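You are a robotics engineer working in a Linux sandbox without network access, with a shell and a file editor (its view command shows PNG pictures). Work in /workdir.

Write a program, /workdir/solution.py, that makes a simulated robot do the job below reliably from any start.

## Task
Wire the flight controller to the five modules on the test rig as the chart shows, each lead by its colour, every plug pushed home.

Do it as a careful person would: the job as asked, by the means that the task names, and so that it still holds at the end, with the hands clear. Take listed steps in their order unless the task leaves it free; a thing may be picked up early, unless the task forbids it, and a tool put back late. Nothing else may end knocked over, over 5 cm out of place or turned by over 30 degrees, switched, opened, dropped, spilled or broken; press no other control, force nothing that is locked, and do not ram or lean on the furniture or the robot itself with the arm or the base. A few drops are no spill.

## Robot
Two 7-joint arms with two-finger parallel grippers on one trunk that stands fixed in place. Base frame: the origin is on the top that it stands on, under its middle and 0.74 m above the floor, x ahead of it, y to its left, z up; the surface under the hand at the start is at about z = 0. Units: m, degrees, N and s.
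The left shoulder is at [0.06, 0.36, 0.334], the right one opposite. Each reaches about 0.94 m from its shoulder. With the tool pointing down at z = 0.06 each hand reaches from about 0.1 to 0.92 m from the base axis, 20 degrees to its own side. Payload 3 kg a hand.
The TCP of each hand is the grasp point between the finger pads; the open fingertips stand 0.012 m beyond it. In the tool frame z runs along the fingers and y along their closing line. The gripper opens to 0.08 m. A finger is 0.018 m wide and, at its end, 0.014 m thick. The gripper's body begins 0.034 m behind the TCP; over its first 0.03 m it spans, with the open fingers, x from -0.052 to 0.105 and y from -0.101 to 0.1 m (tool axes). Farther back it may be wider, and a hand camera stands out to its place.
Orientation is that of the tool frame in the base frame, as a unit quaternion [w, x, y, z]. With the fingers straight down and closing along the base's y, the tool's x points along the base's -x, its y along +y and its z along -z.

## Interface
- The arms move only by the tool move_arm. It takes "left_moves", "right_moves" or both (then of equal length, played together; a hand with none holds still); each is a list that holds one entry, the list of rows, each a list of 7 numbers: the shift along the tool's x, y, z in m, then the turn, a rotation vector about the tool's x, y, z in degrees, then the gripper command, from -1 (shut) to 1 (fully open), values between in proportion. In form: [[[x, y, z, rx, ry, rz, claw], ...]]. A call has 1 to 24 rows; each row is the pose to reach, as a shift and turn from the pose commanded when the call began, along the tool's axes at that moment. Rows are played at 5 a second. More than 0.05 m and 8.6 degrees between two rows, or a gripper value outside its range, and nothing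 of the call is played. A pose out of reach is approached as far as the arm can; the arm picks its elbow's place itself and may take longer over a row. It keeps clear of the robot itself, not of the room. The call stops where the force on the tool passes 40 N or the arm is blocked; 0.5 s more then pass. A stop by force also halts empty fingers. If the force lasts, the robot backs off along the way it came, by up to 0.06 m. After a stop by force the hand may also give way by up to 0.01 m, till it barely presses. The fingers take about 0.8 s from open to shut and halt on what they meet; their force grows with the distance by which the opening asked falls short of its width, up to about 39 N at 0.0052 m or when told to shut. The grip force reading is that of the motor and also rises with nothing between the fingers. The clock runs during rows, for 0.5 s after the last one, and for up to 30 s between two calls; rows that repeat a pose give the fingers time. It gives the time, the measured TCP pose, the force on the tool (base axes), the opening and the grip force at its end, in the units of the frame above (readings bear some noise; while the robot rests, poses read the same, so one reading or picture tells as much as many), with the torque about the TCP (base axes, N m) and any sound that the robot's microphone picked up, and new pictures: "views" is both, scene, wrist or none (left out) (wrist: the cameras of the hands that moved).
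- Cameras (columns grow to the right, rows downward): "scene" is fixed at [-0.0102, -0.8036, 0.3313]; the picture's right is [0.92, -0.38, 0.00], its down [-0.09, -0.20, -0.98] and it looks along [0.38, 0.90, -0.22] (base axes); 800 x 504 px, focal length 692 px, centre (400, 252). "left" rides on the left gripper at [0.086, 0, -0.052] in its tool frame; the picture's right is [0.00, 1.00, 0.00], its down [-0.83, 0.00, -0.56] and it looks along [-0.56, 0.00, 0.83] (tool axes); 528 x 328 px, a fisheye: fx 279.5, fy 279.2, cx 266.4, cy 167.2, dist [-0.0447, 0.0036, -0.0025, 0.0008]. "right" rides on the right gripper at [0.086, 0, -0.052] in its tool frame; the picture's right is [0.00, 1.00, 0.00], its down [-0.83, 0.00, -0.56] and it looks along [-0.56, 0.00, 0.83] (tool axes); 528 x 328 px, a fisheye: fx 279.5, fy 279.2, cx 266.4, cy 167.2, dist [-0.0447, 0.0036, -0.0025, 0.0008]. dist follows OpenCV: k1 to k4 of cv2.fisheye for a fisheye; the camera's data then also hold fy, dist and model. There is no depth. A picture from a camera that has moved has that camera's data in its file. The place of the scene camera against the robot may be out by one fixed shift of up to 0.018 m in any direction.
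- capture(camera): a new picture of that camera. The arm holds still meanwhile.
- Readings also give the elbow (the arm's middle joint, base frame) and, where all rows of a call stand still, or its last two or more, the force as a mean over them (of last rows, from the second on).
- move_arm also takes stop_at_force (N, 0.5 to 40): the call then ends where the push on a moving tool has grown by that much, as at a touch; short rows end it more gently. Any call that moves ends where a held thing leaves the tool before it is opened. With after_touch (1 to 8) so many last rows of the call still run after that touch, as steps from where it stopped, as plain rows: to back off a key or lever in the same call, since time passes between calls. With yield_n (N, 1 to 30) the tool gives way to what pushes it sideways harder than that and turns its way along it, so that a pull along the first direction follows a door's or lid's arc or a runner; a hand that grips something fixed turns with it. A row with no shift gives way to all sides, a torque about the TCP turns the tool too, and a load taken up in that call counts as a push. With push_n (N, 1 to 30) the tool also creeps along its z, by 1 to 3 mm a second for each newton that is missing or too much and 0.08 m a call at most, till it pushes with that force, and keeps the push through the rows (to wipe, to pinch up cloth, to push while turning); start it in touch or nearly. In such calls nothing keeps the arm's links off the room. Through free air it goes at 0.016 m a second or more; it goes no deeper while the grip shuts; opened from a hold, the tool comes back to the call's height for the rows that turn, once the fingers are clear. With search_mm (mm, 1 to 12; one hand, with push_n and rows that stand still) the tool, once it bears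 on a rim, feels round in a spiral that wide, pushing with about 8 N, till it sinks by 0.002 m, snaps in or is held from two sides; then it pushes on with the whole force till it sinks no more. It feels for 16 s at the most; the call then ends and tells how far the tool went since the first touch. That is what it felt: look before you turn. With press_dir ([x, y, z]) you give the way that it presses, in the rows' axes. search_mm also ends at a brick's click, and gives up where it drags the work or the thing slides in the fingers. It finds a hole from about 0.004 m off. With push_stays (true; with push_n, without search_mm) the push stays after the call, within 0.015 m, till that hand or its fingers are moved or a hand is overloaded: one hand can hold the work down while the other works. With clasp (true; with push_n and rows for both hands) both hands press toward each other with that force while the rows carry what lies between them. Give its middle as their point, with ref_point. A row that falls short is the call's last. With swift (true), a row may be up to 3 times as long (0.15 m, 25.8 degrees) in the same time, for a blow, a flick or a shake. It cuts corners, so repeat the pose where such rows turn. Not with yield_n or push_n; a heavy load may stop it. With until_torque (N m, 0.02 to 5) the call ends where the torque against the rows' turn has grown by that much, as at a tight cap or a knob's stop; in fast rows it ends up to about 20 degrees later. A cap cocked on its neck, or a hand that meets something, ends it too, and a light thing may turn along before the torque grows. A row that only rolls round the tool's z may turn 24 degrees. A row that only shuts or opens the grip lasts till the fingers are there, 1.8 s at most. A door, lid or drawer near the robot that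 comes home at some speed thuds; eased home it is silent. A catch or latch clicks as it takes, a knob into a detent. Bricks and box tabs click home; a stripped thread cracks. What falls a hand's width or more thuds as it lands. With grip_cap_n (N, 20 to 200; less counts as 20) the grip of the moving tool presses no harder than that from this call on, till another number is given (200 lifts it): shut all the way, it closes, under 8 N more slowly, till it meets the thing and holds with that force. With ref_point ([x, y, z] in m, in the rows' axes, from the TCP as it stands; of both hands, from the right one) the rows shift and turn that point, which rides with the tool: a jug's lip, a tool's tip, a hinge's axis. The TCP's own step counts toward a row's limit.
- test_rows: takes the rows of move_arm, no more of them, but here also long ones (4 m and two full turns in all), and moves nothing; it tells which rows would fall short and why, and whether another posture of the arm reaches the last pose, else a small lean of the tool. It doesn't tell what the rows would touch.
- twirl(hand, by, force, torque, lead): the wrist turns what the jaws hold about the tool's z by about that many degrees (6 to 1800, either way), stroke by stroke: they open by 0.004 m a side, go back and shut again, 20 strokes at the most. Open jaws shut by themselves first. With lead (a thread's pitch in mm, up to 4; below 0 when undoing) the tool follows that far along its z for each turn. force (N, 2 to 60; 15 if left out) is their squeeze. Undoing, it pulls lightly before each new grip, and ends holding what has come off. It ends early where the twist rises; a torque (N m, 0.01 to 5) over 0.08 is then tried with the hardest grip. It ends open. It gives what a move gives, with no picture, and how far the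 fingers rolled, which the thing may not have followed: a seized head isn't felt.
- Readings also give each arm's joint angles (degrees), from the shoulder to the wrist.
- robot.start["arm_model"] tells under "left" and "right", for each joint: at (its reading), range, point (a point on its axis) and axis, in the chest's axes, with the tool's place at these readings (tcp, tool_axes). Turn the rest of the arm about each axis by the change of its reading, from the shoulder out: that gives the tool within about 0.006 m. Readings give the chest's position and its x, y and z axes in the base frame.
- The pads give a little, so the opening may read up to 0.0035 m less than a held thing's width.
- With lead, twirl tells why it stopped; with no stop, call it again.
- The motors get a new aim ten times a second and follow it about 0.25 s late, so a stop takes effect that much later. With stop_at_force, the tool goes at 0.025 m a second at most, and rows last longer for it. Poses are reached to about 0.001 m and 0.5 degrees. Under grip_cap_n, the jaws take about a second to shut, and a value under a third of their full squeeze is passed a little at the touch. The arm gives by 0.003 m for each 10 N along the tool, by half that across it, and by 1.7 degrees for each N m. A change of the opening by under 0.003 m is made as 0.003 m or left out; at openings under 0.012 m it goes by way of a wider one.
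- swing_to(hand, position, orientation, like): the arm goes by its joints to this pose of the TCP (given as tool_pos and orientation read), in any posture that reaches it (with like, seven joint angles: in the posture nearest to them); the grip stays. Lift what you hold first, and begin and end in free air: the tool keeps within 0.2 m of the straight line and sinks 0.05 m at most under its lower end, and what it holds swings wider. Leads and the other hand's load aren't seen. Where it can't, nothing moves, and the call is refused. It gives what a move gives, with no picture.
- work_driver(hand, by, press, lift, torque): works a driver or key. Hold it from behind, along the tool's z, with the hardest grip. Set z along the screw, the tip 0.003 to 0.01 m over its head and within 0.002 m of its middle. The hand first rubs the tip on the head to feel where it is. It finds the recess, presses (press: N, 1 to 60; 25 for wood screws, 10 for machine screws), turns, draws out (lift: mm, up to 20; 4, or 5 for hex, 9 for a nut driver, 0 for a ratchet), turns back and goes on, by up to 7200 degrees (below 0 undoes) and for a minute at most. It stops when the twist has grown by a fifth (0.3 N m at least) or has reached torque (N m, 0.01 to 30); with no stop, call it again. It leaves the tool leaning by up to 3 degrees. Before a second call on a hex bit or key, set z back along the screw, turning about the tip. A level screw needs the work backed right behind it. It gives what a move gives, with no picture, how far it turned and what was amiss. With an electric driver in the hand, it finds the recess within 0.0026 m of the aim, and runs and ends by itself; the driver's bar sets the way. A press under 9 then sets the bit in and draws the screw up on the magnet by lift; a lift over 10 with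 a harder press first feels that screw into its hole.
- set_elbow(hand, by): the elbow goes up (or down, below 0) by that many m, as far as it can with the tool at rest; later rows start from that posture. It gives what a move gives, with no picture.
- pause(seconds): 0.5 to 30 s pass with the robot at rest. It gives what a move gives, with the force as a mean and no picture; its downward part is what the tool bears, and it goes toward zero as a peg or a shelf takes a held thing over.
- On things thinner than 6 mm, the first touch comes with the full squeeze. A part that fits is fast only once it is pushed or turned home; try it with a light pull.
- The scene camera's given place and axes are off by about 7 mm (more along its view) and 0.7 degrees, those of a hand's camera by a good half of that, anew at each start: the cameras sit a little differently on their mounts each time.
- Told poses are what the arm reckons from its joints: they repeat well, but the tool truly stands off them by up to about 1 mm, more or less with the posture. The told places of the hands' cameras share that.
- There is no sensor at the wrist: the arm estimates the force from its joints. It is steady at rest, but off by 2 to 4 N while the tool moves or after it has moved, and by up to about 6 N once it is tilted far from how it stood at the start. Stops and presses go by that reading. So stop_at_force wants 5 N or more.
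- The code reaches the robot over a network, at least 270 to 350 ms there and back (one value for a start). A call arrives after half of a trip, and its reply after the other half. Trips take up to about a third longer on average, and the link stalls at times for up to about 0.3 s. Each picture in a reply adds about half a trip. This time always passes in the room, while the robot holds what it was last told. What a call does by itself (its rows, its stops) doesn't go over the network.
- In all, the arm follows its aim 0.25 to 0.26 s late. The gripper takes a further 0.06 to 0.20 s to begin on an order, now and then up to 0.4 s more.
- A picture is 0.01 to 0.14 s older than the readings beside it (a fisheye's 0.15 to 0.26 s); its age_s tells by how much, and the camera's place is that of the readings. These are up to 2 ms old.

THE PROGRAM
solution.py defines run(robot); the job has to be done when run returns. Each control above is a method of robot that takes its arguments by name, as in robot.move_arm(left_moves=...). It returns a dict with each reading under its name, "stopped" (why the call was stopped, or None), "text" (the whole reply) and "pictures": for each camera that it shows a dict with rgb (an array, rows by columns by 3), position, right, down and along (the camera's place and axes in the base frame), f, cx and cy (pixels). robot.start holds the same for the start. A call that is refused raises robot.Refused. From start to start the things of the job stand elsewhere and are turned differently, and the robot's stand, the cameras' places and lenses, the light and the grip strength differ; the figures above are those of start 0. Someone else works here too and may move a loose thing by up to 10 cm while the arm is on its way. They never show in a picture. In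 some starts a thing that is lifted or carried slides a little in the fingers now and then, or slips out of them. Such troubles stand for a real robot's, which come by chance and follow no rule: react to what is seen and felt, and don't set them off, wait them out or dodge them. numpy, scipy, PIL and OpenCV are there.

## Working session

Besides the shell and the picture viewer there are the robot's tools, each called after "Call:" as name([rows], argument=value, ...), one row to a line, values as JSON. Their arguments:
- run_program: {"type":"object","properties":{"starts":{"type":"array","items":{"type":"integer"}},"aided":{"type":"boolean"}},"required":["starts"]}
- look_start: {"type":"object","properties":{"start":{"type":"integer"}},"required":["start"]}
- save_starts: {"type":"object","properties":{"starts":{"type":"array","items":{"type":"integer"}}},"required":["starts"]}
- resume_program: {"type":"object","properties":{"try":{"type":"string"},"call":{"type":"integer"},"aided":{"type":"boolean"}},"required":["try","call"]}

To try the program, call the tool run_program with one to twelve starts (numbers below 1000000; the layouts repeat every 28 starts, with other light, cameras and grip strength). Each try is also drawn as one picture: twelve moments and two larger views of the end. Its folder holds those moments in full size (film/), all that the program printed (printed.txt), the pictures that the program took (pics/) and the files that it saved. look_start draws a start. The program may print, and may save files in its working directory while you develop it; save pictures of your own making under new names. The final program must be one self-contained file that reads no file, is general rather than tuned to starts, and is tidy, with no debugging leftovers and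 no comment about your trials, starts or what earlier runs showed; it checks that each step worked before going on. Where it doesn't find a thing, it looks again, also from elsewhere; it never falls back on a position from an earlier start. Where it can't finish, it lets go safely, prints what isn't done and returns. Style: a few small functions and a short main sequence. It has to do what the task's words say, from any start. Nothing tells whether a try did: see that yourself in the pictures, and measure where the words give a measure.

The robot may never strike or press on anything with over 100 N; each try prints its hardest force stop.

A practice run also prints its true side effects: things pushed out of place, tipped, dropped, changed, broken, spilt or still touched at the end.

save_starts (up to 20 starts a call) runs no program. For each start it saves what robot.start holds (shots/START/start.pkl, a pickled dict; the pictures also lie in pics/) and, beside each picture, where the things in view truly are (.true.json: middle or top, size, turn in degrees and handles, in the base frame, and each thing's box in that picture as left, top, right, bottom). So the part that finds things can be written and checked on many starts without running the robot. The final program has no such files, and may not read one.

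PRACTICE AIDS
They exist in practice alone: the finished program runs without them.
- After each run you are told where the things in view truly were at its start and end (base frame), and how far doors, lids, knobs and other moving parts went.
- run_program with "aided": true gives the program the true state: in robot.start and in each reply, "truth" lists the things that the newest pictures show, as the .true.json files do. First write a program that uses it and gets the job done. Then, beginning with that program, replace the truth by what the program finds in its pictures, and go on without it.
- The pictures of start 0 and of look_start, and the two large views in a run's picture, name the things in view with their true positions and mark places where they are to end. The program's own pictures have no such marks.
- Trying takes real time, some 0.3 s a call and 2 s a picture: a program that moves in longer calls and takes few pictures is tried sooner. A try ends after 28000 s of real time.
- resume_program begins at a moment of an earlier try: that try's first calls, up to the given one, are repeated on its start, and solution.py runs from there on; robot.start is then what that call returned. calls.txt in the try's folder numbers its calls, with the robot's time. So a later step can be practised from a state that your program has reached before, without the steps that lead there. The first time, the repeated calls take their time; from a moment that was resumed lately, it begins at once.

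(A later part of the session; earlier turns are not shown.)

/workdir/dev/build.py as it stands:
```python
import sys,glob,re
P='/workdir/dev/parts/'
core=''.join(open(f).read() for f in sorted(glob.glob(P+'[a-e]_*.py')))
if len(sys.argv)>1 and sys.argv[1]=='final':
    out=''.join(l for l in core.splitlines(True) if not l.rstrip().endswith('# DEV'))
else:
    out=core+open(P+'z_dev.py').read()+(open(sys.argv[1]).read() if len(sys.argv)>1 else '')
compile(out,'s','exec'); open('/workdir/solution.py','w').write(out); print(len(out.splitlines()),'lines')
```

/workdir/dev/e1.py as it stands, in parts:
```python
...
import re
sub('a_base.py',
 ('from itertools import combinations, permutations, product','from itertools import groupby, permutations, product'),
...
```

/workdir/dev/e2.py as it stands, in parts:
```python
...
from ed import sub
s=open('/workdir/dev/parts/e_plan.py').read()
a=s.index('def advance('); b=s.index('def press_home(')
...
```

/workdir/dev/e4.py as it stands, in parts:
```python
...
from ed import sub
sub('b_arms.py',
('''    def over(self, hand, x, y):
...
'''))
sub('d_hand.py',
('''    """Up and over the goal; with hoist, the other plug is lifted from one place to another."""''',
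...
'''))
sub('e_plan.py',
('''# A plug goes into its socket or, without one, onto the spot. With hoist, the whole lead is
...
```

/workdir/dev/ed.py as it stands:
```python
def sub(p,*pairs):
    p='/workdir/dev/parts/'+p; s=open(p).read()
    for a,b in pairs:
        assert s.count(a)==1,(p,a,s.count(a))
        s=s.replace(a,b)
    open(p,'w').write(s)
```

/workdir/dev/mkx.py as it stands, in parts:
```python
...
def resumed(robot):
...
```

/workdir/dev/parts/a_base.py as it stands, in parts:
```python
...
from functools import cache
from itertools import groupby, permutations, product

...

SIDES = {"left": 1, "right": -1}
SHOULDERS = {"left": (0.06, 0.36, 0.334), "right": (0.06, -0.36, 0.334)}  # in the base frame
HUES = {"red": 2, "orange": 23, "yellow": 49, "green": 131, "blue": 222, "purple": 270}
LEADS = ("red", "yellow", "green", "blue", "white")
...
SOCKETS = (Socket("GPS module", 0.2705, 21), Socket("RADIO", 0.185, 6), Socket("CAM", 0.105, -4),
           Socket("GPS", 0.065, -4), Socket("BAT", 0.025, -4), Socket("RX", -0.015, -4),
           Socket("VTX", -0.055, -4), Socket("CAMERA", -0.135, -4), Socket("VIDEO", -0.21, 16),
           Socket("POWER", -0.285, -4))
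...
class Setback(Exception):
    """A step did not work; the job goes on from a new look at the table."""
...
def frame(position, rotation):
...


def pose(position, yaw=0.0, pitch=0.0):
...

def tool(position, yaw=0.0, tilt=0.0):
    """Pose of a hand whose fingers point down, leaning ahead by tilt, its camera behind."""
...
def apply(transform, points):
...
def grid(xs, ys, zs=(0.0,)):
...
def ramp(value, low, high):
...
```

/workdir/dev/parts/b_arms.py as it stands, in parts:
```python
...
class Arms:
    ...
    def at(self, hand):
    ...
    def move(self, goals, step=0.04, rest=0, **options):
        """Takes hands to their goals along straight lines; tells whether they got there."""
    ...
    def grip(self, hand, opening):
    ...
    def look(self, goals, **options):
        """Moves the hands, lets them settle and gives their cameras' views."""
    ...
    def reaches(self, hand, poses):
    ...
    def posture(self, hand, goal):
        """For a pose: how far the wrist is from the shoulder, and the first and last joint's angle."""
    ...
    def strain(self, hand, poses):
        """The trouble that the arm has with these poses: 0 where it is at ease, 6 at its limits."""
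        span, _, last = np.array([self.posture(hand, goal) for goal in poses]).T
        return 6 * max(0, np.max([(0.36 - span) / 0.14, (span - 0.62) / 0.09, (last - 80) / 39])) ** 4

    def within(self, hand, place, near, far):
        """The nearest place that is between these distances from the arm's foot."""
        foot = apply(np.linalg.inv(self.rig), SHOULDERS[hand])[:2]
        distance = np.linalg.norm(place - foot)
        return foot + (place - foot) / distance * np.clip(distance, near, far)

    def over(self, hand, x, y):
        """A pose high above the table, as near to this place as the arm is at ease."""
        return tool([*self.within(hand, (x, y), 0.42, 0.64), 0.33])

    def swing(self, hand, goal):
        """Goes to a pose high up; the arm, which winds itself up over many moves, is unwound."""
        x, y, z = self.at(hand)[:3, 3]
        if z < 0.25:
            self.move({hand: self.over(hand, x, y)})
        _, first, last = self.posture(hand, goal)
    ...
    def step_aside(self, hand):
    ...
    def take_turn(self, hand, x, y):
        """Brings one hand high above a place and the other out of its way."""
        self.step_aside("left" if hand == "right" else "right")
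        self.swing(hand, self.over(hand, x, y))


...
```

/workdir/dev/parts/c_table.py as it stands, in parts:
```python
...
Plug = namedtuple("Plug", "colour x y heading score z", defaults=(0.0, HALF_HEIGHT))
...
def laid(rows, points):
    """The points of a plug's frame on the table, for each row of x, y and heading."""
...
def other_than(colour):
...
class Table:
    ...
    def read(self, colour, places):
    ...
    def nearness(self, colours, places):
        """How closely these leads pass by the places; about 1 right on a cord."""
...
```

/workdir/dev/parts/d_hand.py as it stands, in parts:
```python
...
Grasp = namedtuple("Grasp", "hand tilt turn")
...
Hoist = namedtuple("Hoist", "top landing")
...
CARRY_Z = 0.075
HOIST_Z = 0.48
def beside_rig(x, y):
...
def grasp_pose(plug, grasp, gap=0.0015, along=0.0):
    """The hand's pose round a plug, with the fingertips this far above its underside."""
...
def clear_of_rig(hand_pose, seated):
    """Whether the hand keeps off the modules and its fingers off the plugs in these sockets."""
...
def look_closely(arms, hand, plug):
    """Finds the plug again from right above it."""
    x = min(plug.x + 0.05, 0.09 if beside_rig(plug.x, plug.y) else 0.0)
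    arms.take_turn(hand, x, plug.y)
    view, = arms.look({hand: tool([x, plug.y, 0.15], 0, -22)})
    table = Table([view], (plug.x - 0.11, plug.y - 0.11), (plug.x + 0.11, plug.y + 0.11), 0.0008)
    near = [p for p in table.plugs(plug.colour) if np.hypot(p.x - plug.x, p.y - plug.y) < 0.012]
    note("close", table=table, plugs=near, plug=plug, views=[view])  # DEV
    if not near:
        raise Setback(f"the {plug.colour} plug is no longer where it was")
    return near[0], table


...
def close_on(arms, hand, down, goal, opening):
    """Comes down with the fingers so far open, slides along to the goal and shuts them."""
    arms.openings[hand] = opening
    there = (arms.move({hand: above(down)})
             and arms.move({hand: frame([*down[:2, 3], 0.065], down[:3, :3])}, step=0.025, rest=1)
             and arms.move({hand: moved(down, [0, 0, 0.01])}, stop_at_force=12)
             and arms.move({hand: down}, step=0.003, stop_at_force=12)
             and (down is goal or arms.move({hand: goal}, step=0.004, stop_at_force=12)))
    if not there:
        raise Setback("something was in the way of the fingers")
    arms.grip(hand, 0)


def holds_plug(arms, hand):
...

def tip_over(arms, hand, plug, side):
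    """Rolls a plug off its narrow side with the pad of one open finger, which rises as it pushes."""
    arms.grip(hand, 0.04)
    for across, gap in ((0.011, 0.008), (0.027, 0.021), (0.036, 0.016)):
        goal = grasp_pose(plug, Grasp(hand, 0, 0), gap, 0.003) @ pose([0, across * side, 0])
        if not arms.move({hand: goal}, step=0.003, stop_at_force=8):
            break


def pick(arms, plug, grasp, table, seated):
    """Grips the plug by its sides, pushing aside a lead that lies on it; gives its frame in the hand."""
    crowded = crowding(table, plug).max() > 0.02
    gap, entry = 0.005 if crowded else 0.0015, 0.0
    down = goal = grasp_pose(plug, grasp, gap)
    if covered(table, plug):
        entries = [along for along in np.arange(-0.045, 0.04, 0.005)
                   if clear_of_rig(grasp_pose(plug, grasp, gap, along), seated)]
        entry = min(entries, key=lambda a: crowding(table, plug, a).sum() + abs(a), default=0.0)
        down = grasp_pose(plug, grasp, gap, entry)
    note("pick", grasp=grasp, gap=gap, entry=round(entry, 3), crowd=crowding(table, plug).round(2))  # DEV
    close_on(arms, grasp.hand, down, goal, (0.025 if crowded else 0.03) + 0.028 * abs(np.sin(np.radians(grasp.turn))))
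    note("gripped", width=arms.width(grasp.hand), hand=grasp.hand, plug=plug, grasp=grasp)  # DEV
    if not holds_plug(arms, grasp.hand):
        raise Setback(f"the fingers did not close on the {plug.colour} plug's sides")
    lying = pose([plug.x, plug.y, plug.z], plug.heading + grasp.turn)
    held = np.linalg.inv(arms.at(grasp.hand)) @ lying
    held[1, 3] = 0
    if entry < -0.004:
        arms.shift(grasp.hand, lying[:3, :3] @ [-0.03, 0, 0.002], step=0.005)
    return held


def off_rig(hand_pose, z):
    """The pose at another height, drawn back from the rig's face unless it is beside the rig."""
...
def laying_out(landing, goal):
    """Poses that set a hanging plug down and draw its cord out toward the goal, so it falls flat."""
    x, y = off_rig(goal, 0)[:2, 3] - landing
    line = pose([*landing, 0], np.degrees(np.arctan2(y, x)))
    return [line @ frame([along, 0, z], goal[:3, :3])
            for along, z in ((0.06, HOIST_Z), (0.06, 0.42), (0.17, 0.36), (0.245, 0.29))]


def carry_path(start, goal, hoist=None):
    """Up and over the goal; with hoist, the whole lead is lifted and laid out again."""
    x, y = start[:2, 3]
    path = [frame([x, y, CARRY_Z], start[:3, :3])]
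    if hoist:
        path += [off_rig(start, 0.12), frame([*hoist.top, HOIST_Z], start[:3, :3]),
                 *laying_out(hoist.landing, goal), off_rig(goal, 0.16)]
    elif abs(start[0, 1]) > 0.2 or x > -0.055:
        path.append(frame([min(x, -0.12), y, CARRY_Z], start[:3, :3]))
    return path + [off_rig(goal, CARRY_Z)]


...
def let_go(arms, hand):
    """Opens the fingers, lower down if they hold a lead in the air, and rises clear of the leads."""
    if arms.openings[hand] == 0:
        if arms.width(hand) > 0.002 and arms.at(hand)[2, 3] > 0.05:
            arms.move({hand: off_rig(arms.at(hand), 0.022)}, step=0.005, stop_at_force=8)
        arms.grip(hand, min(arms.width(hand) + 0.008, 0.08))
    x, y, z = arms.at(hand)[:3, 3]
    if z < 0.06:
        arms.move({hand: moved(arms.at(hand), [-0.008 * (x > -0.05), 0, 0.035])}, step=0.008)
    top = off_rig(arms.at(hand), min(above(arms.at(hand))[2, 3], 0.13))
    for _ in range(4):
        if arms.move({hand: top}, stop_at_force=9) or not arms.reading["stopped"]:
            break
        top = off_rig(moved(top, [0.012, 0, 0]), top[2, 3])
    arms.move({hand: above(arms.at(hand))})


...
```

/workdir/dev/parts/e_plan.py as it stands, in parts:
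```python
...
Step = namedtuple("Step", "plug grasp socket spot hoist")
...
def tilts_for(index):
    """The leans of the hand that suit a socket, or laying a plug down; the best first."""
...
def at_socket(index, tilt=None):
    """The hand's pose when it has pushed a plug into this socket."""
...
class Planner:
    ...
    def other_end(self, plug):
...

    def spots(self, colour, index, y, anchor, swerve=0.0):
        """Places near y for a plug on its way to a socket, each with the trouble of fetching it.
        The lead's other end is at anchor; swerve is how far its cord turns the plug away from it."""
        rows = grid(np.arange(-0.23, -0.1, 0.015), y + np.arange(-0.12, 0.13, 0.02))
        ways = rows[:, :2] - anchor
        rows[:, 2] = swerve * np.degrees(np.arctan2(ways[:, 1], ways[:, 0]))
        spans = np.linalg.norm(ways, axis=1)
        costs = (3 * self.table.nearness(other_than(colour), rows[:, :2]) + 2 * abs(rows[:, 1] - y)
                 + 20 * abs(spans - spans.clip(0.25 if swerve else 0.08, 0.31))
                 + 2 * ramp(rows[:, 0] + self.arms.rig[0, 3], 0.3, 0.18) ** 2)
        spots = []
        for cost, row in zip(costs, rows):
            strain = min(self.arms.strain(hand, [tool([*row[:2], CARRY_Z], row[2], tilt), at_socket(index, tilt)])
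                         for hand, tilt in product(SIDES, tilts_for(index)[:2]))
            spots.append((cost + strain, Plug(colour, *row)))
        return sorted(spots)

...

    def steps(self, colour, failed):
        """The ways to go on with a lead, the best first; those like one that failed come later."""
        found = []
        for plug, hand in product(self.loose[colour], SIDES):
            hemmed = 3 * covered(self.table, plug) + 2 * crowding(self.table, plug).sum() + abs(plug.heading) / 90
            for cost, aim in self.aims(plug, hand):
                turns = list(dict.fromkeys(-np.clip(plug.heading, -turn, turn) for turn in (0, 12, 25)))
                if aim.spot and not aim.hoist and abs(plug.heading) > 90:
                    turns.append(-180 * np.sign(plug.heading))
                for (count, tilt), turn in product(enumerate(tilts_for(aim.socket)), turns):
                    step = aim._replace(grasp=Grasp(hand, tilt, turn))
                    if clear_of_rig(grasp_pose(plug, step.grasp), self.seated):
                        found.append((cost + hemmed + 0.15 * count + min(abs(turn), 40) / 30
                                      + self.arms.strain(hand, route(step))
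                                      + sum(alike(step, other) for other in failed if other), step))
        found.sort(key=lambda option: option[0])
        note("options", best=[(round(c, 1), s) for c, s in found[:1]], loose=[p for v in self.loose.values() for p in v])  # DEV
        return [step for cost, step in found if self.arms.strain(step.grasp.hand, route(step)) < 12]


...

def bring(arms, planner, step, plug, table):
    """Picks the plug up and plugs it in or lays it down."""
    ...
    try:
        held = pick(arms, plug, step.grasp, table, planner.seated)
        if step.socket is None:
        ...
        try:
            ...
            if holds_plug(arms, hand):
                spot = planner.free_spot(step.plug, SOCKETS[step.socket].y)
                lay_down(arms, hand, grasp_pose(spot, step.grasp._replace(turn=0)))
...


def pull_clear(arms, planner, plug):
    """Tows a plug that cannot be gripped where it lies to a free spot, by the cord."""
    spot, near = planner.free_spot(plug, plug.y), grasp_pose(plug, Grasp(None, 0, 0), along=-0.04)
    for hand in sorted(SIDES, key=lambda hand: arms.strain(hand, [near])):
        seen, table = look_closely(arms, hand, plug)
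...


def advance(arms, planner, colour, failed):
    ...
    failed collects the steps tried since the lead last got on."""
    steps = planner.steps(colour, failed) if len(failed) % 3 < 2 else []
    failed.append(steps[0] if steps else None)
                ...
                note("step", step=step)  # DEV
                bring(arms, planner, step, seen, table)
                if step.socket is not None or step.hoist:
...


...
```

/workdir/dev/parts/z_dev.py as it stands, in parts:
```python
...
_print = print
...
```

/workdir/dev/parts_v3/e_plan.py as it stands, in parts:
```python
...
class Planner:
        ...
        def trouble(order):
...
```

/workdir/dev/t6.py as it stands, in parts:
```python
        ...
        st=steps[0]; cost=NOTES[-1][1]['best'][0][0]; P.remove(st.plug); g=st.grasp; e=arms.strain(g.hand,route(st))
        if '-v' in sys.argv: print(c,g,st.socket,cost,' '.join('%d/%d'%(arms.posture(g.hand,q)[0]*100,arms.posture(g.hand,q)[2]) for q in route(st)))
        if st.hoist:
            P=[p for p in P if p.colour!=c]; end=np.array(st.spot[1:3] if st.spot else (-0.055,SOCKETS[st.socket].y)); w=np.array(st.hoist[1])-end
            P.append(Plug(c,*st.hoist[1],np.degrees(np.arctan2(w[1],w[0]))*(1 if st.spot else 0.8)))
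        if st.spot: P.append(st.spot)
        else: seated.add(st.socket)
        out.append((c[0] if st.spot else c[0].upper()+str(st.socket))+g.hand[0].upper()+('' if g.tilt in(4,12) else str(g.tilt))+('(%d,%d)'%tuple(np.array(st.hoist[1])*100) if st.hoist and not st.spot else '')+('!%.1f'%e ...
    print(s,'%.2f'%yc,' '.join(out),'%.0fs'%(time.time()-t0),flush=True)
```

View /workdir/pics/a.png

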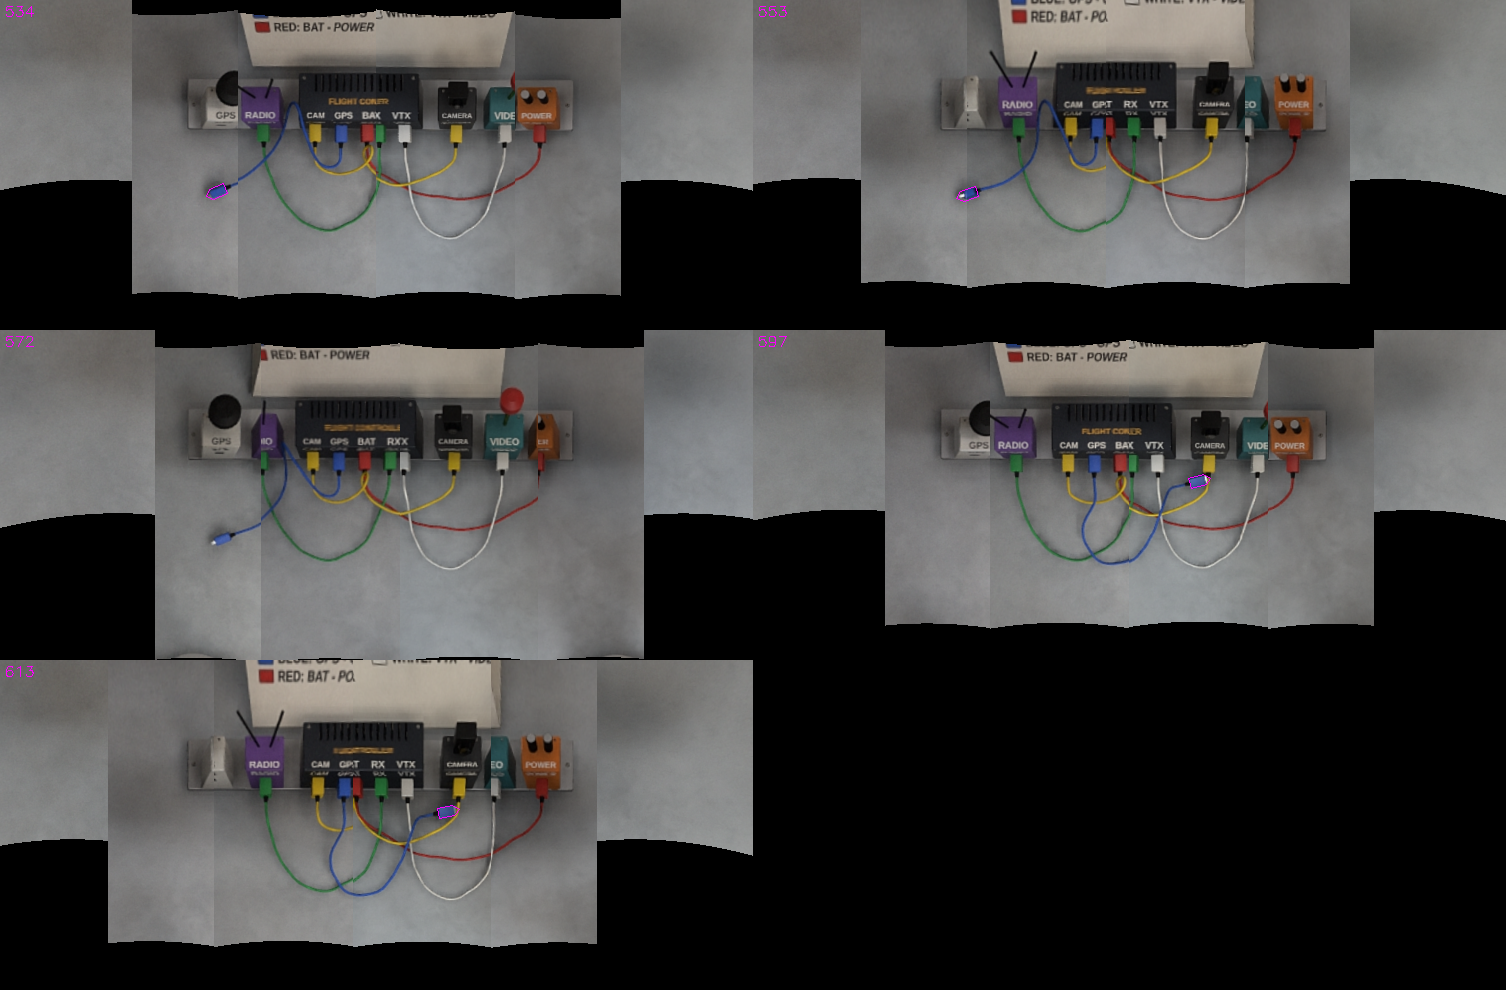

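```bash
cd /workdir && python3 - <<'E'
import sys; sys.path.insert(0,'dev')
from ed import sub
sub('a_base.py',('''SIDES = {"left": 1, "right": -1}
''','''SIDES = {"left": 1, "right": -1}
OTHER = {"left": "right", "right": "left"}
'''))
sub('b_arms.py',('''        span, _, last = np.array([self.posture(hand, goal) for goal in poses]).T
        return 6 * max(0, np.max([(0.36 - span) / 0.14, (span - 0.62) / 0.09, (last - 80) / 39])) ** 4

    def within(self, hand, place, near, far):
        """The nearest place that is between these distances from the arm's foot."""
        foot = apply(np.linalg.inv(self.rig), SHOULDERS[hand])[:2]
        distance = np.linalg.norm(place - foot)
        return foot + (place - foot) / distance * np.clip(distance, near, far)

    def over(self, hand, x, y):
        """A pose high above the table, as near to this place as the arm is at ease."""
        return tool([*self.within(hand, (x, y), 0.42, 0.64), 0.33])
''','''        span, _, last = np.array([self.posture(hand, goal) for goal in poses]).T
        parts = np.array([apply(self.rig @ goal, [[0, 0, 0], [0, 0, -0.207]]) for goal in poses])
        room = np.linalg.norm((parts - SHOULDERS[OTHER[hand]])[..., :2], axis=2).min(1)
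        return 6 * max(0, np.max([(0.36 - span) / 0.14, (span - 0.62) / 0.09, (last - 80) / 39,
                                  (0.33 - room) / 0.1])) ** 4

    def within(self, hand, place, near):
        """The nearest place in easy reach, off the other arm and no nearer than this to its own foot."""
        for arm, least, most in ((OTHER[hand], 0.32, np.inf), (hand, near, 0.64)):
            foot = apply(np.linalg.inv(self.rig), SHOULDERS[arm])[:2]
            distance = np.linalg.norm(place - foot)
            place = foot + (place - foot) / distance * np.clip(distance, least, most)
        return place

    def over(self, hand, x, y):
        """A pose high above the table, as near to this place as the arm is at ease."""
        return tool([*self.within(hand, (x, y), 0.42), 0.33])
'''),('self.step_aside("left" if hand == "right" else "right")','self.step_aside(OTHER[hand])'))
sub('d_hand.py',('''    x = min(plug.x + 0.05, 0.09 if beside_rig(plug.x, plug.y) else 0.0)
    arms.take_turn(hand, x, plug.y)
    view, = arms.look({hand: tool([x, plug.y, 0.15], 0, -22)})
''','''    x = min(plug.x + 0.05, 0.16 if beside_rig(plug.x, plug.y) else 0.0)
    arms.take_turn(hand, x, plug.y)
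    view, = arms.look({hand: tool([x, plug.y, 0.15], 0, np.interp(x, [0.09, 0.16], [-22, -12]))})
'''),
('''def tip_over(arms, hand, plug, side):
    """Rolls a plug off its narrow side with the pad of one open finger, which rises as it pushes."""
    arms.grip(hand, 0.04)
    for across, gap in ((0.011, 0.008), (0.027, 0.021), (0.036, 0.016)):
        goal = grasp_pose(plug, Grasp(hand, 0, 0), gap, 0.003) @ pose([0, across * side, 0])
        if not arms.move({hand: goal}, step=0.003, stop_at_force=8):
            break
''','''def tip_over(arms, plug, grasp, seated, toward_rig):
    """Rolls a plug off its narrow side with the pad of one open finger, which rises as it pushes."""
    arms.grip(grasp.hand, 0.04)
    side = 1 if (arms.at(grasp.hand)[0, 1] > 0) == toward_rig else -1
    for across, gap in ((0.011, 0.008), (0.027, 0.021), (0.036, 0.016)):
        goal = grasp_pose(plug, grasp._replace(tilt=0), gap, 0.003) @ pose([0, across * side, 0])
        if not (clear_of_rig(goal, seated) and arms.move({grasp.hand: goal}, step=0.003, stop_at_force=8)):
            break
'''),
('def pick(arms, plug, grasp, table, seated):','def pick(arms, plug, grasp, table, seated, tries):'),
('''    if not holds_plug(arms, grasp.hand):
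        raise Setback(f"the fingers did not close on the {plug''','''    if not holds_plug(arms, grasp.hand):
        tip_over(arms, plug, grasp, seated, tries % 2 == 1)
        raise Setback(f"the fingers did not close on the {plug'''),
('((0.06, HOIST_Z), (0.06, 0.42), (0.17, 0.36), (0.245, 0.29))','((0.015, HOIST_Z), (0.015, 0.42), (0.125, 0.36), (0.2, 0.29))'),
('''step=0.008)
    top = off_rig''','''step=0.008)
    arms.openings[hand] = 0.045
    top = off_rig'''))
s=open('dev/parts/e_plan.py').read()
a=s.index('    def spots(self'); b=s.index('    def steps(self')
s=s[:a]+'''    def own_socket(self, plug):
        """The socket that leaves the lead untwisted: its cord keeps the curl that it lay in."""
        def curl(end):
            x, y = np.subtract(self.other_end(end), end[1:3])
            return np.sin(np.arctan2(y, x) - np.radians(end.heading))

        right = sum(curl(end) if end == plug else -curl(end) for end in self.loose[plug.colour]) > 0
        return self.ends[plug.colour][int(right)]

    def spots(self, colour, index, y, anchor, swerve=0.0):
        """Places near y for a plug on its way to a socket, each with the trouble of fetching it.
        The lead's other end is at anchor; swerve is how far its cord turns the plug away from it."""
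        rows = grid(np.arange(-0.23, -0.09, 0.015), y + np.arange(-0.12, 0.13, 0.02))
        ways = rows[:, :2] - anchor
        rows[:, 2] = swerve * np.degrees(np.arctan2(ways[:, 1], ways[:, 0]))
        spans = np.linalg.norm(ways, axis=1)
        costs = (3 * self.table.nearness(other_than(colour), rows[:, :2]) + 2 * abs(rows[:, 1] - y)
                 + 20 * abs(spans - spans.clip(0.21 if swerve else 0.08, 0.27))
                 + 2 * ramp(rows[:, 0] + self.arms.rig[0, 3], 0.3, 0.18) ** 2)
        spots = []
        for cost, row in zip(costs, rows):
            strain = min(self.arms.strain(hand, [tool([*row[:2], CARRY_Z], row[2], tilt), at_socket(index, tilt)])
                         for hand, tilt in product(SIDES, tilts_for(index)[:2]))
            spots.append((cost + strain, Plug(colour, *row)))
        return sorted(spots)

    def free_spot(self, plug, y):
        return self.spots(plug.colour, self.empty[plug.colour][0], y, self.other_end(plug))[0][1]

    def landing(self, colour, hand, first):
        """The trouble of plugging one end in with this hand, and the best place for the other end."""
        second, = set(self.ends[colour]) - {first}
        spots = self.spots(colour, second, SOCKETS[second].y, (-0.055, SOCKETS[first].y), 0.5)
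        return min((cost + self.arms.strain(hand, laying_out(spot[1:3], at_socket(first))), spot[1:3])
                   for cost, spot in spots[:40])

    def hoisting(self, plug, hand, landing):
        """The trouble and the way of lifting a lead so that its other plug is dragged little."""
        ideal = laid([*self.other_end(plug), plug.heading], grid((0.085,), (0,)))[0, 0]
        top = self.arms.within(hand, (min(ideal[0], 0), ideal[1]), 0)
        return 10 * np.linalg.norm(top - ideal), Hoist(tuple(top), landing)

    def parking(self, plug, hand):
        """The trouble and the step of laying a lead beside the rig, on this hand's side."""
        places = grid((0.13,), SIDES[hand] * np.arange(0.44, 0.565, 0.01))[:, :2]
        costs = 6 * self.table.nearness(other_than(plug.colour), places) + 8 * (abs(places[:, 1]) - 0.44)
        x, y = places[costs.argmin()]
        first = self.own_socket(plug)
        later = self.landing(plug.colour, hand, first)[0] + min(
            self.arms.strain(hand, [off_rig(at_socket(first, tilt), CARRY_Z), at_socket(first, tilt)])
            for tilt in tilts_for(first))
        drag, hoist = self.hoisting(plug, hand, (x - 0.3, y - 0.03 * SIDES[hand]))
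        return costs.min() + min(later, 8) + drag, Step(plug, None, None, Plug(plug.colour, x, y, 0), hoist)

    def first_end(self, plug, hand, first):
        """The trouble and the step of plugging one end in, the other landing before its socket."""
        cost, landing = self.landing(plug.colour, hand, first)
        drag, hoist = self.hoisting(plug, hand, landing)
        return cost + drag + 10 * (first != self.own_socket(plug)), Step(plug, None, first, None, hoist)

    def aims(self, plug, hand):
        """What this hand might do with the plug, each with its trouble."""
        empty = self.empty[plug.colour]
        if len(empty) == 1:
            spot = self.free_spot(plug, SOCKETS[empty[0]].y)
            return [(0, Step(plug, None, empty[0], None, None)), (4, Step(plug, None, None, spot, None))]
        cost, step = self.parking(plug, hand)
        if plug.colour in self.in_front and len(self.in_front) > 1:
            return [(cost, step)]
        aims = [self.first_end(plug, hand, first) for first in empty]
        return aims + [(cost + 4, step)] * (plug.colour in self.in_front)

'''+s[b:]
open('dev/parts/e_plan.py','w').write(s)
sub('e_plan.py',('def bring(arms, planner, step, plug, table):','def bring(arms, planner, step, plug, table, tries):'),
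('pick(arms, plug, step.grasp, table, planner.seated)','pick(arms, plug, step.grasp, table, planner.seated, tries)'),
('bring(arms, planner, step, seen, table)','bring(arms, planner, step, seen, table, len(failed))'),
('len(failed) % 3 < 2','len(failed) % 4 < 3'))
sub('a_base.py',('groupby, permutations, product','groupby, product'))
s=open('dev/t6.py').read()
s=s.replace("""            P.append(Plug(c,*st.hoist[1],np.degrees(np.arctan2(w[1],w[0]))*(1 if st.spot else 0.8)))
        if st.spot: P.append(st.spot)""","""            right=1 if pl.own_socket(st.plug)==pl.ends[c][1] else -1
            P.append(Plug(c,*st.hoist[1],135*right if st.spot else 0.5*np.degrees(np.arctan2(w[1],w[0]))))
        if st.spot: P.append(st.spot._replace(heading=25*right if st.hoist else 0))""")
s=s.replace("+g.hand[0].upper()+","+g.hand[0].upper()+('~' if st.hoist and st.socket not in(None,pl.own_socket(st.plug)) else '')+('' if not(st.hoist and st.spot) else '><'[right<0])+")
open('dev/t6.py','w').write(s)
E
(python3 dev/t6.py $(seq 0 13) > /tmp/a.txt &  python3 dev/t6.py $(seq 14 27) > /tmp/b.txt; wait); cat /tmp/a.txt /tmp/b.txt | sed 's/([-0-9,]*)//g'
```

```text
0 0.00 rL> bL>-20!1.9$6 gL>!1.5 yR< W8L22 W6R Y2R Y7L G5L G1R B3L B0R25!5.9$6 R9L0 R4R0 5s
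1 -0.05 gR<-20 rL> bR< yL> W8L22 W6R Y7L Y2R G1R G5L B0R25 B3L0 R9L25 R4R0 5s
2 -0.10 rR<$5 bL> wL> gR<-20 Y2R0!4.3$5 Y7L G1R G5L W8L22 W6R0 B3L B0R25 R4R$5 rL$5 rL rL rL rL rL rL 6s
3 -0.05 bR>$8 gL<$9 rR< wR<14$4 Y7L0 Y2R G1L!2.0$6 G5L0 R4R R9L!2.4 B3R0$4 B0R25!1.9 W6R0 W8L22!3.4$4 5s
4 -0.07 bL>-20 rR< yR<-20 wL> G5L!3.9$6 G1R Y2R Y7L W8L22 W6R0 B3L B0R25 R4R R9L25!2.8 5s
5 -0.05 bL>-10 gR<-20!2.3 rL> wR< Y2R0 Y7L G1R G5L W6R W8L22 B3L B0R25 R9L25 R4R0 5s
6 -0.04 bL>-10 gR<-20!2.8$4 wR<14 rL> Y7L0 Y2R G1R G5L W6R W8L22 B3L B0R25 R9L22 R4R0 5s
7 -0.14 bL>-20 gR<-10 rR<$6 wL>$4 Y7L Y2R G1R G5L W8L25!3.1$6 W6L0 B3L B0R25 R4R0$5 R9R0!2.5 5s
8 0.05 bL>-20!1.6 gR<-20 rR< yL> W8L22 W6R Y7L Y2R G1R G5L0 B3L B0R25!1.8 R4R R9L 5s
9 -0.05 gL>14!5.1$8 rR< bL>-20 wR< Y7L0 Y2R G5L G1R W6R W8L22 B3L B0R25 R4R R9L25 5s
10 -0.05 bR>25!1.5$7 gR<-10 rL> yL> W8L22 W6R Y7L Y2R G1R G5L B3R0 B0R25 R9L22 R4R0 5s
11 -0.05 gR<-20!2.4 bL>-10 rL> yL>-10 W8L22 W6R Y7L Y2R G1R G5L B3L B0R25 R9L25 R4R0 5s
12 -0.06 bL>-20 gR<-20 rR<$5 wL> Y7L Y2R G1R G5L W8L22 W6R0 B3L B0R25 R4R R9L25!2.0 5s
13 -0.09 bL>-20 wL> rR<$5 gR<-20 Y7L0 Y2R G1R G5L W8L22 W6R0 B3L B0R25 R4R$5 rL$5 R9R0!3.8 5s
14 -0.05 bL>-20 gR<-20 rL> wR< Y7L0 Y2R G1R G5L W6R W8L22 B3L B0R25 R9L25 R4R0 5s
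15 -0.05 bL>-20 gR>-10 rL> wL>14 Y7L0 Y2R G1R25 G5L W8L22 W6R0 B3L B0R25 R9L25 R4R0 5s
16 -0.14 bL>-10 gR<-20 rR<$6 wL> Y7L22!3.9$6 Y2R G1R G5L W8L25!2.8$5 W6L0 B3L B0R25 R4R0$5 R9R0!2.6 5s
17 -0.05 rL> bL>-20 wR< gR<-20 Y7L0 Y2R G1R G5L W6R W8L22 B3L B0R25 R9L25 R4R0 5s
18 -0.10 gR<-20 bL> rR<$5 wL> Y7L0 Y2R G1R G5L W8L22 W6R0 B3L B0R25 R4R$5 rL$5 rL rL rL rL rL rL 6s
19 -0.05 bL>-10 gR<-20 rL> wR< Y7L0 Y2R G1R G5L W6R W8L22 B3L B0R25 R9L25 R4R0 5s
20 -0.07 bR>14$6 gR<-20 rR<$4 wL> Y7L Y2R G1R G5L W8L22 W6R0 B0R25 B3L0 R4R R9L25!3.3$4 5s
21 -0.14 bL>-20 gR<-20!3.3$4 wL>$4 rR<$6 Y7L0!1.9 Y2R G1R G5L W8L25!3.1$6 W6L0 B3L B0R25 R4R0$5 R9R0!2.5 5s
22 0.06 gR<-20 bL>-20 rR< wL> Y7L0 Y2R G1R G5L0 W8L22 W6R0 B3L0 B0R25!2.1 R4R R9L 5s
23 0.05 bL>-10 gR< rR< wL> Y7L Y2R G1R G5L0 W8L22 W6R0 B3L B0R25!1.8 R4R R9L 5s
24 -0.05 bL>-10 rL> gR<-20 yL>-10 W8L22 W6R Y7L Y2R G1R G5L B3L B0R25 R9L25 R4R0 5s
25 -0.10 gR<-10 rR<$5 bL>-10 wL> Y7L0 Y2R G1R G5L W8L22 W6R0 B3L B0R25 R4R$5 rL$5 rL rL rL rL rL rL 6s
26 -0.05 gR<-20 rL> bR<-10 wL> Y7L Y2R G1R G5L W8L22 W6R0 B0R25 B3L0 R9L25 R4R0 5s
27 -0.03 bL>-10 gR<-20 rR< yL> W8L22 W6R0 Y7L Y2R G1R G5L B3L B0R25 R4R R9L22 5s
```

```bash
cd /workdir && sed -i "s/if '-v' in sys.argv: print(c,g,st.socket,cost,/if '-v' in sys.argv: print(c[0],np.round(st.plug[1:4],2),g.hand,g.tilt,int(g.turn),st.socket,cost,'%.1f'%e,/" dev/t6.py; python3 dev/t6.py 2 -v | tail -9 | head -4;  python3 dev/t6.py 3 -v;  python3 dev/t6.py 0 -v | tail -5; python3 dev/t6.py 7 -v | tail -7
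```

```text
r [  0.13  -0.44 -25.  ] right 12 0 4 4.8 0.0 42/7 45/7 43/7 43/7 40/-6 40/-65 35/-65 35/-49 36/-41 33/42 33/42 37/39
r [ -0.1   -0.16 -50.94] left 4 12 None 5.1 0.1 59/25 60/25 59/25 58/26 60/64 61/64
r [-0.1  -0.16  0.  ] left 4 0 None 4.0 0.0 60/64 61/64 60/64 60/64 61/64
r [-0.1  -0.16  0.  ] left 4 0 None 4.0 0.0 60/64 61/64 60/64 60/64 61/64
b [ -0.05   0.33 -32.  ] right 4 12 None 7.6 0.1 62/86 62/86 62/86 61/86 65/83 36/-22 31/-22 32/-15 33/-12 39/-15 40/-15 41/-15
g [-0.06 -0.28 23.  ] left 4 0 None 8.8 0.9 66/91 67/91 66/91 66/91 65/89 35/6 30/6 30/3 32/3 38/-3 38/-3 39/-3
r [-0.13  0.13 -2.  ] right 4 0 None 1.7 0.0 40/66 41/66 40/66 39/66 49/50 38/-36 33/-36 34/-25 36/-21 42/-23 42/-23 43/-23
w [-0.04  0.05 -5.  ] right 14 0 None 4.3 0.0 35/60 38/60 36/60 35/60 45/44 37/-49 32/-49 33/-35 35/-29 41/-30 41/-30 43/-30
y [-0.1  -0.12 26.  ] left 0 0 7 1.4 0.0 49/90 50/90 49/90 49/90 58/81 47/-24 43/-24 47/-19 51/-17 53/61 53/61 56/58
y [-0.11  0.11 51.45] right 12 0 2 0.6 0.0 34/8 37/8 35/8 35/9 40/58 43/54
g [  0.13   0.44 -25.  ] left 12 0 1 6.1 2.0 35/-31 38/-31 36/-31 35/-31 35/-20 46/109 41/109 35/93 32/81 25/41 26/41 30/37
g [ -0.2    0.07 -70.19] left 0 0 5 1.3 0.3 29/-4 30/-4 29/-4 29/-4 43/54 46/51
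r [  0.13  -0.51 -25.  ] right 12 0 4 1.3 0.0 39/2 41/2 39/2 39/2 38/-15 38/-63 33/-63 32/-46 33/-38 33/52 34/52 37/48
r [ -0.1   -0.2  -49.93] left 12 0 9 2.9 2.4 53/18 55/18 54/18 53/20 65/69 67/67
b [ 0.13 -0.44 25.  ] right 0 0 3 4.1 0.4 41/-40 42/-40 41/-40 41/-40 39/-38 52/99 48/99 44/86 42/77 39/51 39/51 42/47
b [-0.22  0.15 75.94] right 25 0 0 2.8 1.9 32/-3 34/-3 32/-3 32/-3 53/69 55/66
w [  0.13  -0.56 -25.  ] right 0 0 6 3.5 0.1 45/-2 46/-2 45/-2 45/-2 44/-19 40/35 35/35 37/25 39/21 30/40 30/40 34/36
w [ -0.19  -0.09 -82.47] left 22 0 8 4.3 3.4 37/-13 39/-13 37/-13 37/-13 57/70 59/67
3 -0.05 bR>$8 gL<$9 rR< wR<14$4 Y7L0(-11,10) Y2R G1L(-20,6)!2.0$6 G5L0 R4R(-9,-20) R9L!2.4 B3R0(-21,15)$4 B0R25!1.9 W6R0(-18,-8) W8L22!3.4$4 5s
b [ 0.13  0.51 25.  ] left 12 0 3 1.9 0.1 37/8 39/8 38/8 37/8 37/-6 38/-59 33/-59 32/-43 33/-35 30/48 31/48 34/45
b [-0.1   0.25 51.08] right 25 0 0 6.4 5.9 49/18 51/18 50/18 49/20 58/71 60/68
r [ 0.13  0.44 25.  ] left 0 0 9 2.3 0.0 40/15 41/15 40/15 40/15 39/6 48/1 44/1 50/1 54/0 62/65 62/65 64/62
r [-0.19 -0.01 57.85] right 0 0 4 1.0 0.2 29/5 31/5 29/5 29/5 40/52 43/48
0 0.00 rL> bL>-20!1.9$6 gL>!1.5 yR< W8L22(-9,0) W6R Y2R(-9,-13) Y7L G5L(-9,20) G1R B3L(-9,25) B0R25!5.9$6 R9L0(-18,-1) R4R0 5s
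w [ 0.13  0.51 25.  ] left 25 0 8 5.7 3.1 36/29 40/29 38/29 37/29 33/30 50/-28 47/-28 53/-23 58/-21 67/69 67/69 69/67
w [-0.1   0.05 49.46] left 0 -12 6 1.6 0.2 46/93 47/93 46/93 45/95 57/57 59/55
b [ 0.13  0.44 25.  ] left 12 0 3 0.3 0.0 41/34 43/34 41/34 41/34 38/40 41/-28 36/-28 40/-21 43/-18 44/54 45/54 48/51
b [-0.14  0.27 56.24] right 25 0 0 0.6 0.0 39/6 41/6 39/6 39/6 47/61 50/58
r [  0.13  -0.51 -25.  ] right 0 0 4 5.3 0.3 51/-3 53/-3 52/-3 51/-3 49/-18 43/-110 39/-110 33/-92 29/-79 33/34 34/34 37/31
r [ -0.1   -0.38 -47.79] right 0 0 9 3.2 2.5 26/19 28/19 26/19 24/17 27/-10 31/-9
7 -0.14 bL>-20 gR<-10 rR<$6 wL>$4 Y7L(-9,10) Y2R G1R(-20,2) G5L W8L25(-9,4)!3.1$6 W6L0 B3L(-14,27) B0R25 R4R0(-9,-38)$5 R9R0!2.5 6s
```

```bash
cd /workdir && grep -h "survey" runs/015_start28/notes.txt | sed 's/J:.*//' | awk '{print $1,$3,$4,$5,$6}' | uniq -f1 | head; cat > dev/x_room.py <<'E'
def run(robot):
    arms = resumed(robot); h = 'right'
    for ax, ay, az in ((0.34, 0.66, 0.33), (0.30, 0.88, 0.33), (0.06, 0.9, 0.33)):
        arms.swing('left', np.linalg.inv(arms.rig) @ tool([ax, ay, az]))
        arms.swing(h, arms.over(h, -0.06, 0.15))
        _print('aside', ax, ay, np.round(arms.reading['left_joint angles']), arms.reading['left_elbow'])
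        for tilt, yaw in ((25, 0), (25, 50), (0, 0)):
          for z in (0.05, 0.075, 0.16):
            ok = ''
            for x in (-0.04, -0.055, -0.07, -0.09, -0.11, -0.13, -0.16):
                ok += '#' if arms.reaches(h, [tool([-0.06, 0.15, z], yaw, tilt), tool([x, 0.27, z], yaw, tilt)]) else '.'
            _print('  ', tilt, yaw, z, ok)
E
python3 dev/mkx.py 017_start56 dev/x_room.py
```

```text
37 outs:(None None None None
579 outs:(None None None 27
965 outs:(None None None 27.5
1053 outs:(None 26.5 None 27
1079 outs:(None 26.5 None 27.5
1100 outs:(None 26 None 27
1237 lines
```

Call:
resume_program(try="017_start56", call=1)

```text
start 56: the program ran to its end; ended at 78 s after 195 calls; force stops 0; side effects: none; picture: runs/020_start56/film.png
truly, at the start (base frame, m): yellow lead middle [0.162, -0.032, 0.003]; yellow plug middle [0.277, 0.013, 0.007], turned -94.0 degrees; yellow plug middle [0.27, -0.091, 0.007], turned -94.0 degrees; blue lead middle [0.137, 0.163, 0.004]; blue plug middle [0.224, 0.254, 0.007], turned -68.0 degrees; blue plug middle [0.259, 0.156, 0.007], turned -68.0 degrees; red lead middle [0.237, 0.146, 0.003]; red plug middle [0.346, 0.205, 0.007], turned -87.0 degrees; red plug middle [0.352, 0.101, 0.007], turned -86.0 degrees; green lead middle [0.236, -0.216, 0.003]; green plug middle [0.359, -0.2, 0.007], turned -107.0 degrees; green plug middle [0.328, -0.299, 0.007], turned -107.0 degrees; white lead middle [0.254, -0.047, 0.009]; white plug middle [0.348, 0.028, 0.007], turned -76.0 degrees; white plug middle [0.372, -0.073, 0.007], turned -76.0 degrees; wiring chart middle [0.619, 0.0, 0.133], turned -90.0 degrees
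truly, at the end (base frame, m): yellow lead middle [0.162, -0.032, 0.003]; yellow plug middle [0.277, 0.013, 0.007], turned -94.0 degrees; yellow plug middle [0.27, -0.091, 0.007], turned -94.0 degrees; blue lead middle [0.137, 0.163, 0.004]; blue plug middle [0.224, 0.254, 0.007], turned -68.0 degrees; blue plug middle [0.259, 0.156, 0.007], turned -68.0 degrees; red lead middle [0.237, 0.146, 0.003]; red plug middle [0.346, 0.205, 0.007], turned -87.0 degrees; red plug middle [0.352, 0.101, 0.007], turned -86.0 degrees; green lead middle [0.236, -0.216, 0.003]; green plug middle [0.359, -0.2, 0.007], turned -107.0 degrees; green plug middle [0.328, -0.299, 0.007], turned -107.0 degrees; white lead middle [0.254, -0.047, 0.009]; white plug middle [0.348, 0.028, 0.007], turned -76.0 degrees; white plug middle [0.372, -0.073, 0.007], turned -76.0 degrees; wiring chart middle [0.619, 0.0, 0.133], turned -90.0 degrees
aside 0.34 0.66 [-45. -24.  -2. 144.  -1.  60. -46.] [0.021, 0.3249, 0.6561]
   25 0 0.05 #####..
   25 0 0.075 ####...
   25 0 0.16 ####...
   25 50 0.05 #######
   25 50 0.075 #######
   25 50 0.16 #######
   0 0 0.05 #######
   0 0 0.075 #######
   0 0 0.16 #######
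aside 0.3 0.88 [-62.   4.  -3. 114.   0.  62. -66.] [0.1051, 0.4561, 0.643]
   25 0 0.05 #####..
   25 0 0.075 ####...
   25 0 0.16 ###....
   25 50 0.05 #######
   25 50 0.075 #######
   25 50 0.16 #######
   0 0 0.05 #######
   0 0 0.075 #######
   0 0 0.16 #######
aside 0.06 0.9 [-73.  -1. -17. 120.  -0.  61. -90.] [0.0579, 0.4359, 0.6521]
   25 0 0.05 ######.
   25 0 0.075 ####...
   25 0 0.16 ###....
   25 50 0.05 #######
   25 50 0.075 #######
   25 50 0.16 #######
   0 0 0.05 #######
   0 0 0.075 #######
   0 0 0.16 #######
```

```bash
cd /workdir && python3 - <<'E'
import sys; sys.path.insert(0,'dev')
from ed import sub
sub('b_arms.py',('(0.33 - room) / 0.1]','(0.32 - room) / 0.12]'))
sub('e_plan.py',('''    def free_spot(self, plug, y):
        return self.spots(plug.colour, self.empty[plug.colour][0], y, self.other_end(plug))[0][1]
''','''    def free_spot(self, plug, y):
        return self.spots(plug.colour, self.empty[plug.colour][0], y, self.other_end(plug))[0]
'''),('''            spot = self.free_spot(plug, SOCKETS[empty[0]].y)
            return [(0, Step(plug, None, empty[0], None, None)), (4, Step(plug, None, None, spot, None))]
''','''            cost, spot = self.free_spot(plug, SOCKETS[empty[0]].y)
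            return [(0, Step(plug, None, empty[0], None, None)), (cost + 3, Step(plug, None, None, spot, None))]
'''),('''                spot = planner.free_spot(step.plug''','''                _, spot = planner.free_spot(step.plug'''),
('''    spot, near = planner.free_spot(plug, plug.y), grasp_pose(plug, Grasp(None, 0, 0), along=-0.04)
''','''    _, spot = planner.free_spot(plug, plug.y)
    near = grasp_pose(plug, Grasp(None, 0, 0), along=-0.04)
'''))
sub('d_hand.py',('''        if not there:
            raise Setback("the lead held the hand back")''','''        if not there and (arms.reading["stopped"] or goal is path[-1]):
            raise Setback("the hand did not get to where the lead goes")'''))
E
(python3 dev/t6.py $(seq 0 13) > /tmp/a.txt &  python3 dev/t6.py $(seq 14 27) > /tmp/b.txt; wait); cat /tmp/a.txt /tmp/b.txt | sed 's/([-0-9,]*)//g' | grep -E '^(0|2|3|7|13|18|25) '; python3 dev/build.py
```

```text
0 0.00 rR< bL>-20!1.9 gL> yR< W8L22 W6R Y2R Y7L G5L G1R B3L B0R25!1.8 R4R R9L 5s
2 -0.10 rR<$5 bL> wL> gR<-20 Y7L0!1.9 Y2R G1R G5L W8L22 W6R0 B3L B0R25 R4R$5 R9R0!6.1$7 5s
3 -0.05 bR>$10 gL<$9 rR< wL> Y7L Y2R W8L22 W6R0 G1L!2.0$6 G5L0 R4R R9L!1.9 B0R25!5.4$9 B3L0 5s
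7 -0.14 bL>-20 gR<-10 rR<$6 wL>$4 Y7L Y2R G1R G5L W8L25!3.1$6 W6L0 B3L B0R25 R4R0$5 R9R0!2.5 6s
13 -0.09 bL>-20 wL> rR<$5 gR<-20 Y7L0 Y2R G1R G5L W8L22 W6R0 B3L B0R25 R4R$5 R9R0!5.8$7 5s
18 -0.10 gR<-20 bL> rR<$5 wL> Y7L Y2R G1R G5L W8L22 W6R0 B3L B0R25 R4R$5 R9R0!6.1$7 5s
25 -0.10 gR<-10 rR<$5 bL>-10 wL> Y7L0 Y2R G1R G5L W8L22 W6R0 B3L B0R25 R4R$5 R9R0!6.2$7 5s
1213 lines
```

```bash
cd /workdir && python3 - <<'E'
import sys; sys.path.insert(0,'dev')
from ed import sub
sub('d_hand.py',('''    elif abs(start[0, 1]) > 0.2 or x > -0.055:
        path.append(frame([min(x, -0.12), y, CARRY_Z], start[:3, :3]))
''','''    elif x > (room_to_turn := np.interp(start[1, 1], [0.3, 1], [-0.12, -0.065])):
        path.append(frame([room_to_turn, y, CARRY_Z], start[:3, :3]))
'''))
E
python3 dev/t6.py 2 13 | sed 's/([-0-9,]*)//g'; python3 dev/build.py
```

```text
2 -0.10 rR<$5 bL> wL> gR<-20 Y7L0!1.9 Y2R G1R G5L W8L22 W6R0 B3L B0R25 R4R$5 R9R0!3.8$5 5s
13 -0.09 bL>-20 wL> rR<$5 gR<-20 Y7L0 Y2R G1R G5L W8L22 W6R0 B3L B0R25 R4R$5 R9R0!3.7$5 5s
1213 lines
```

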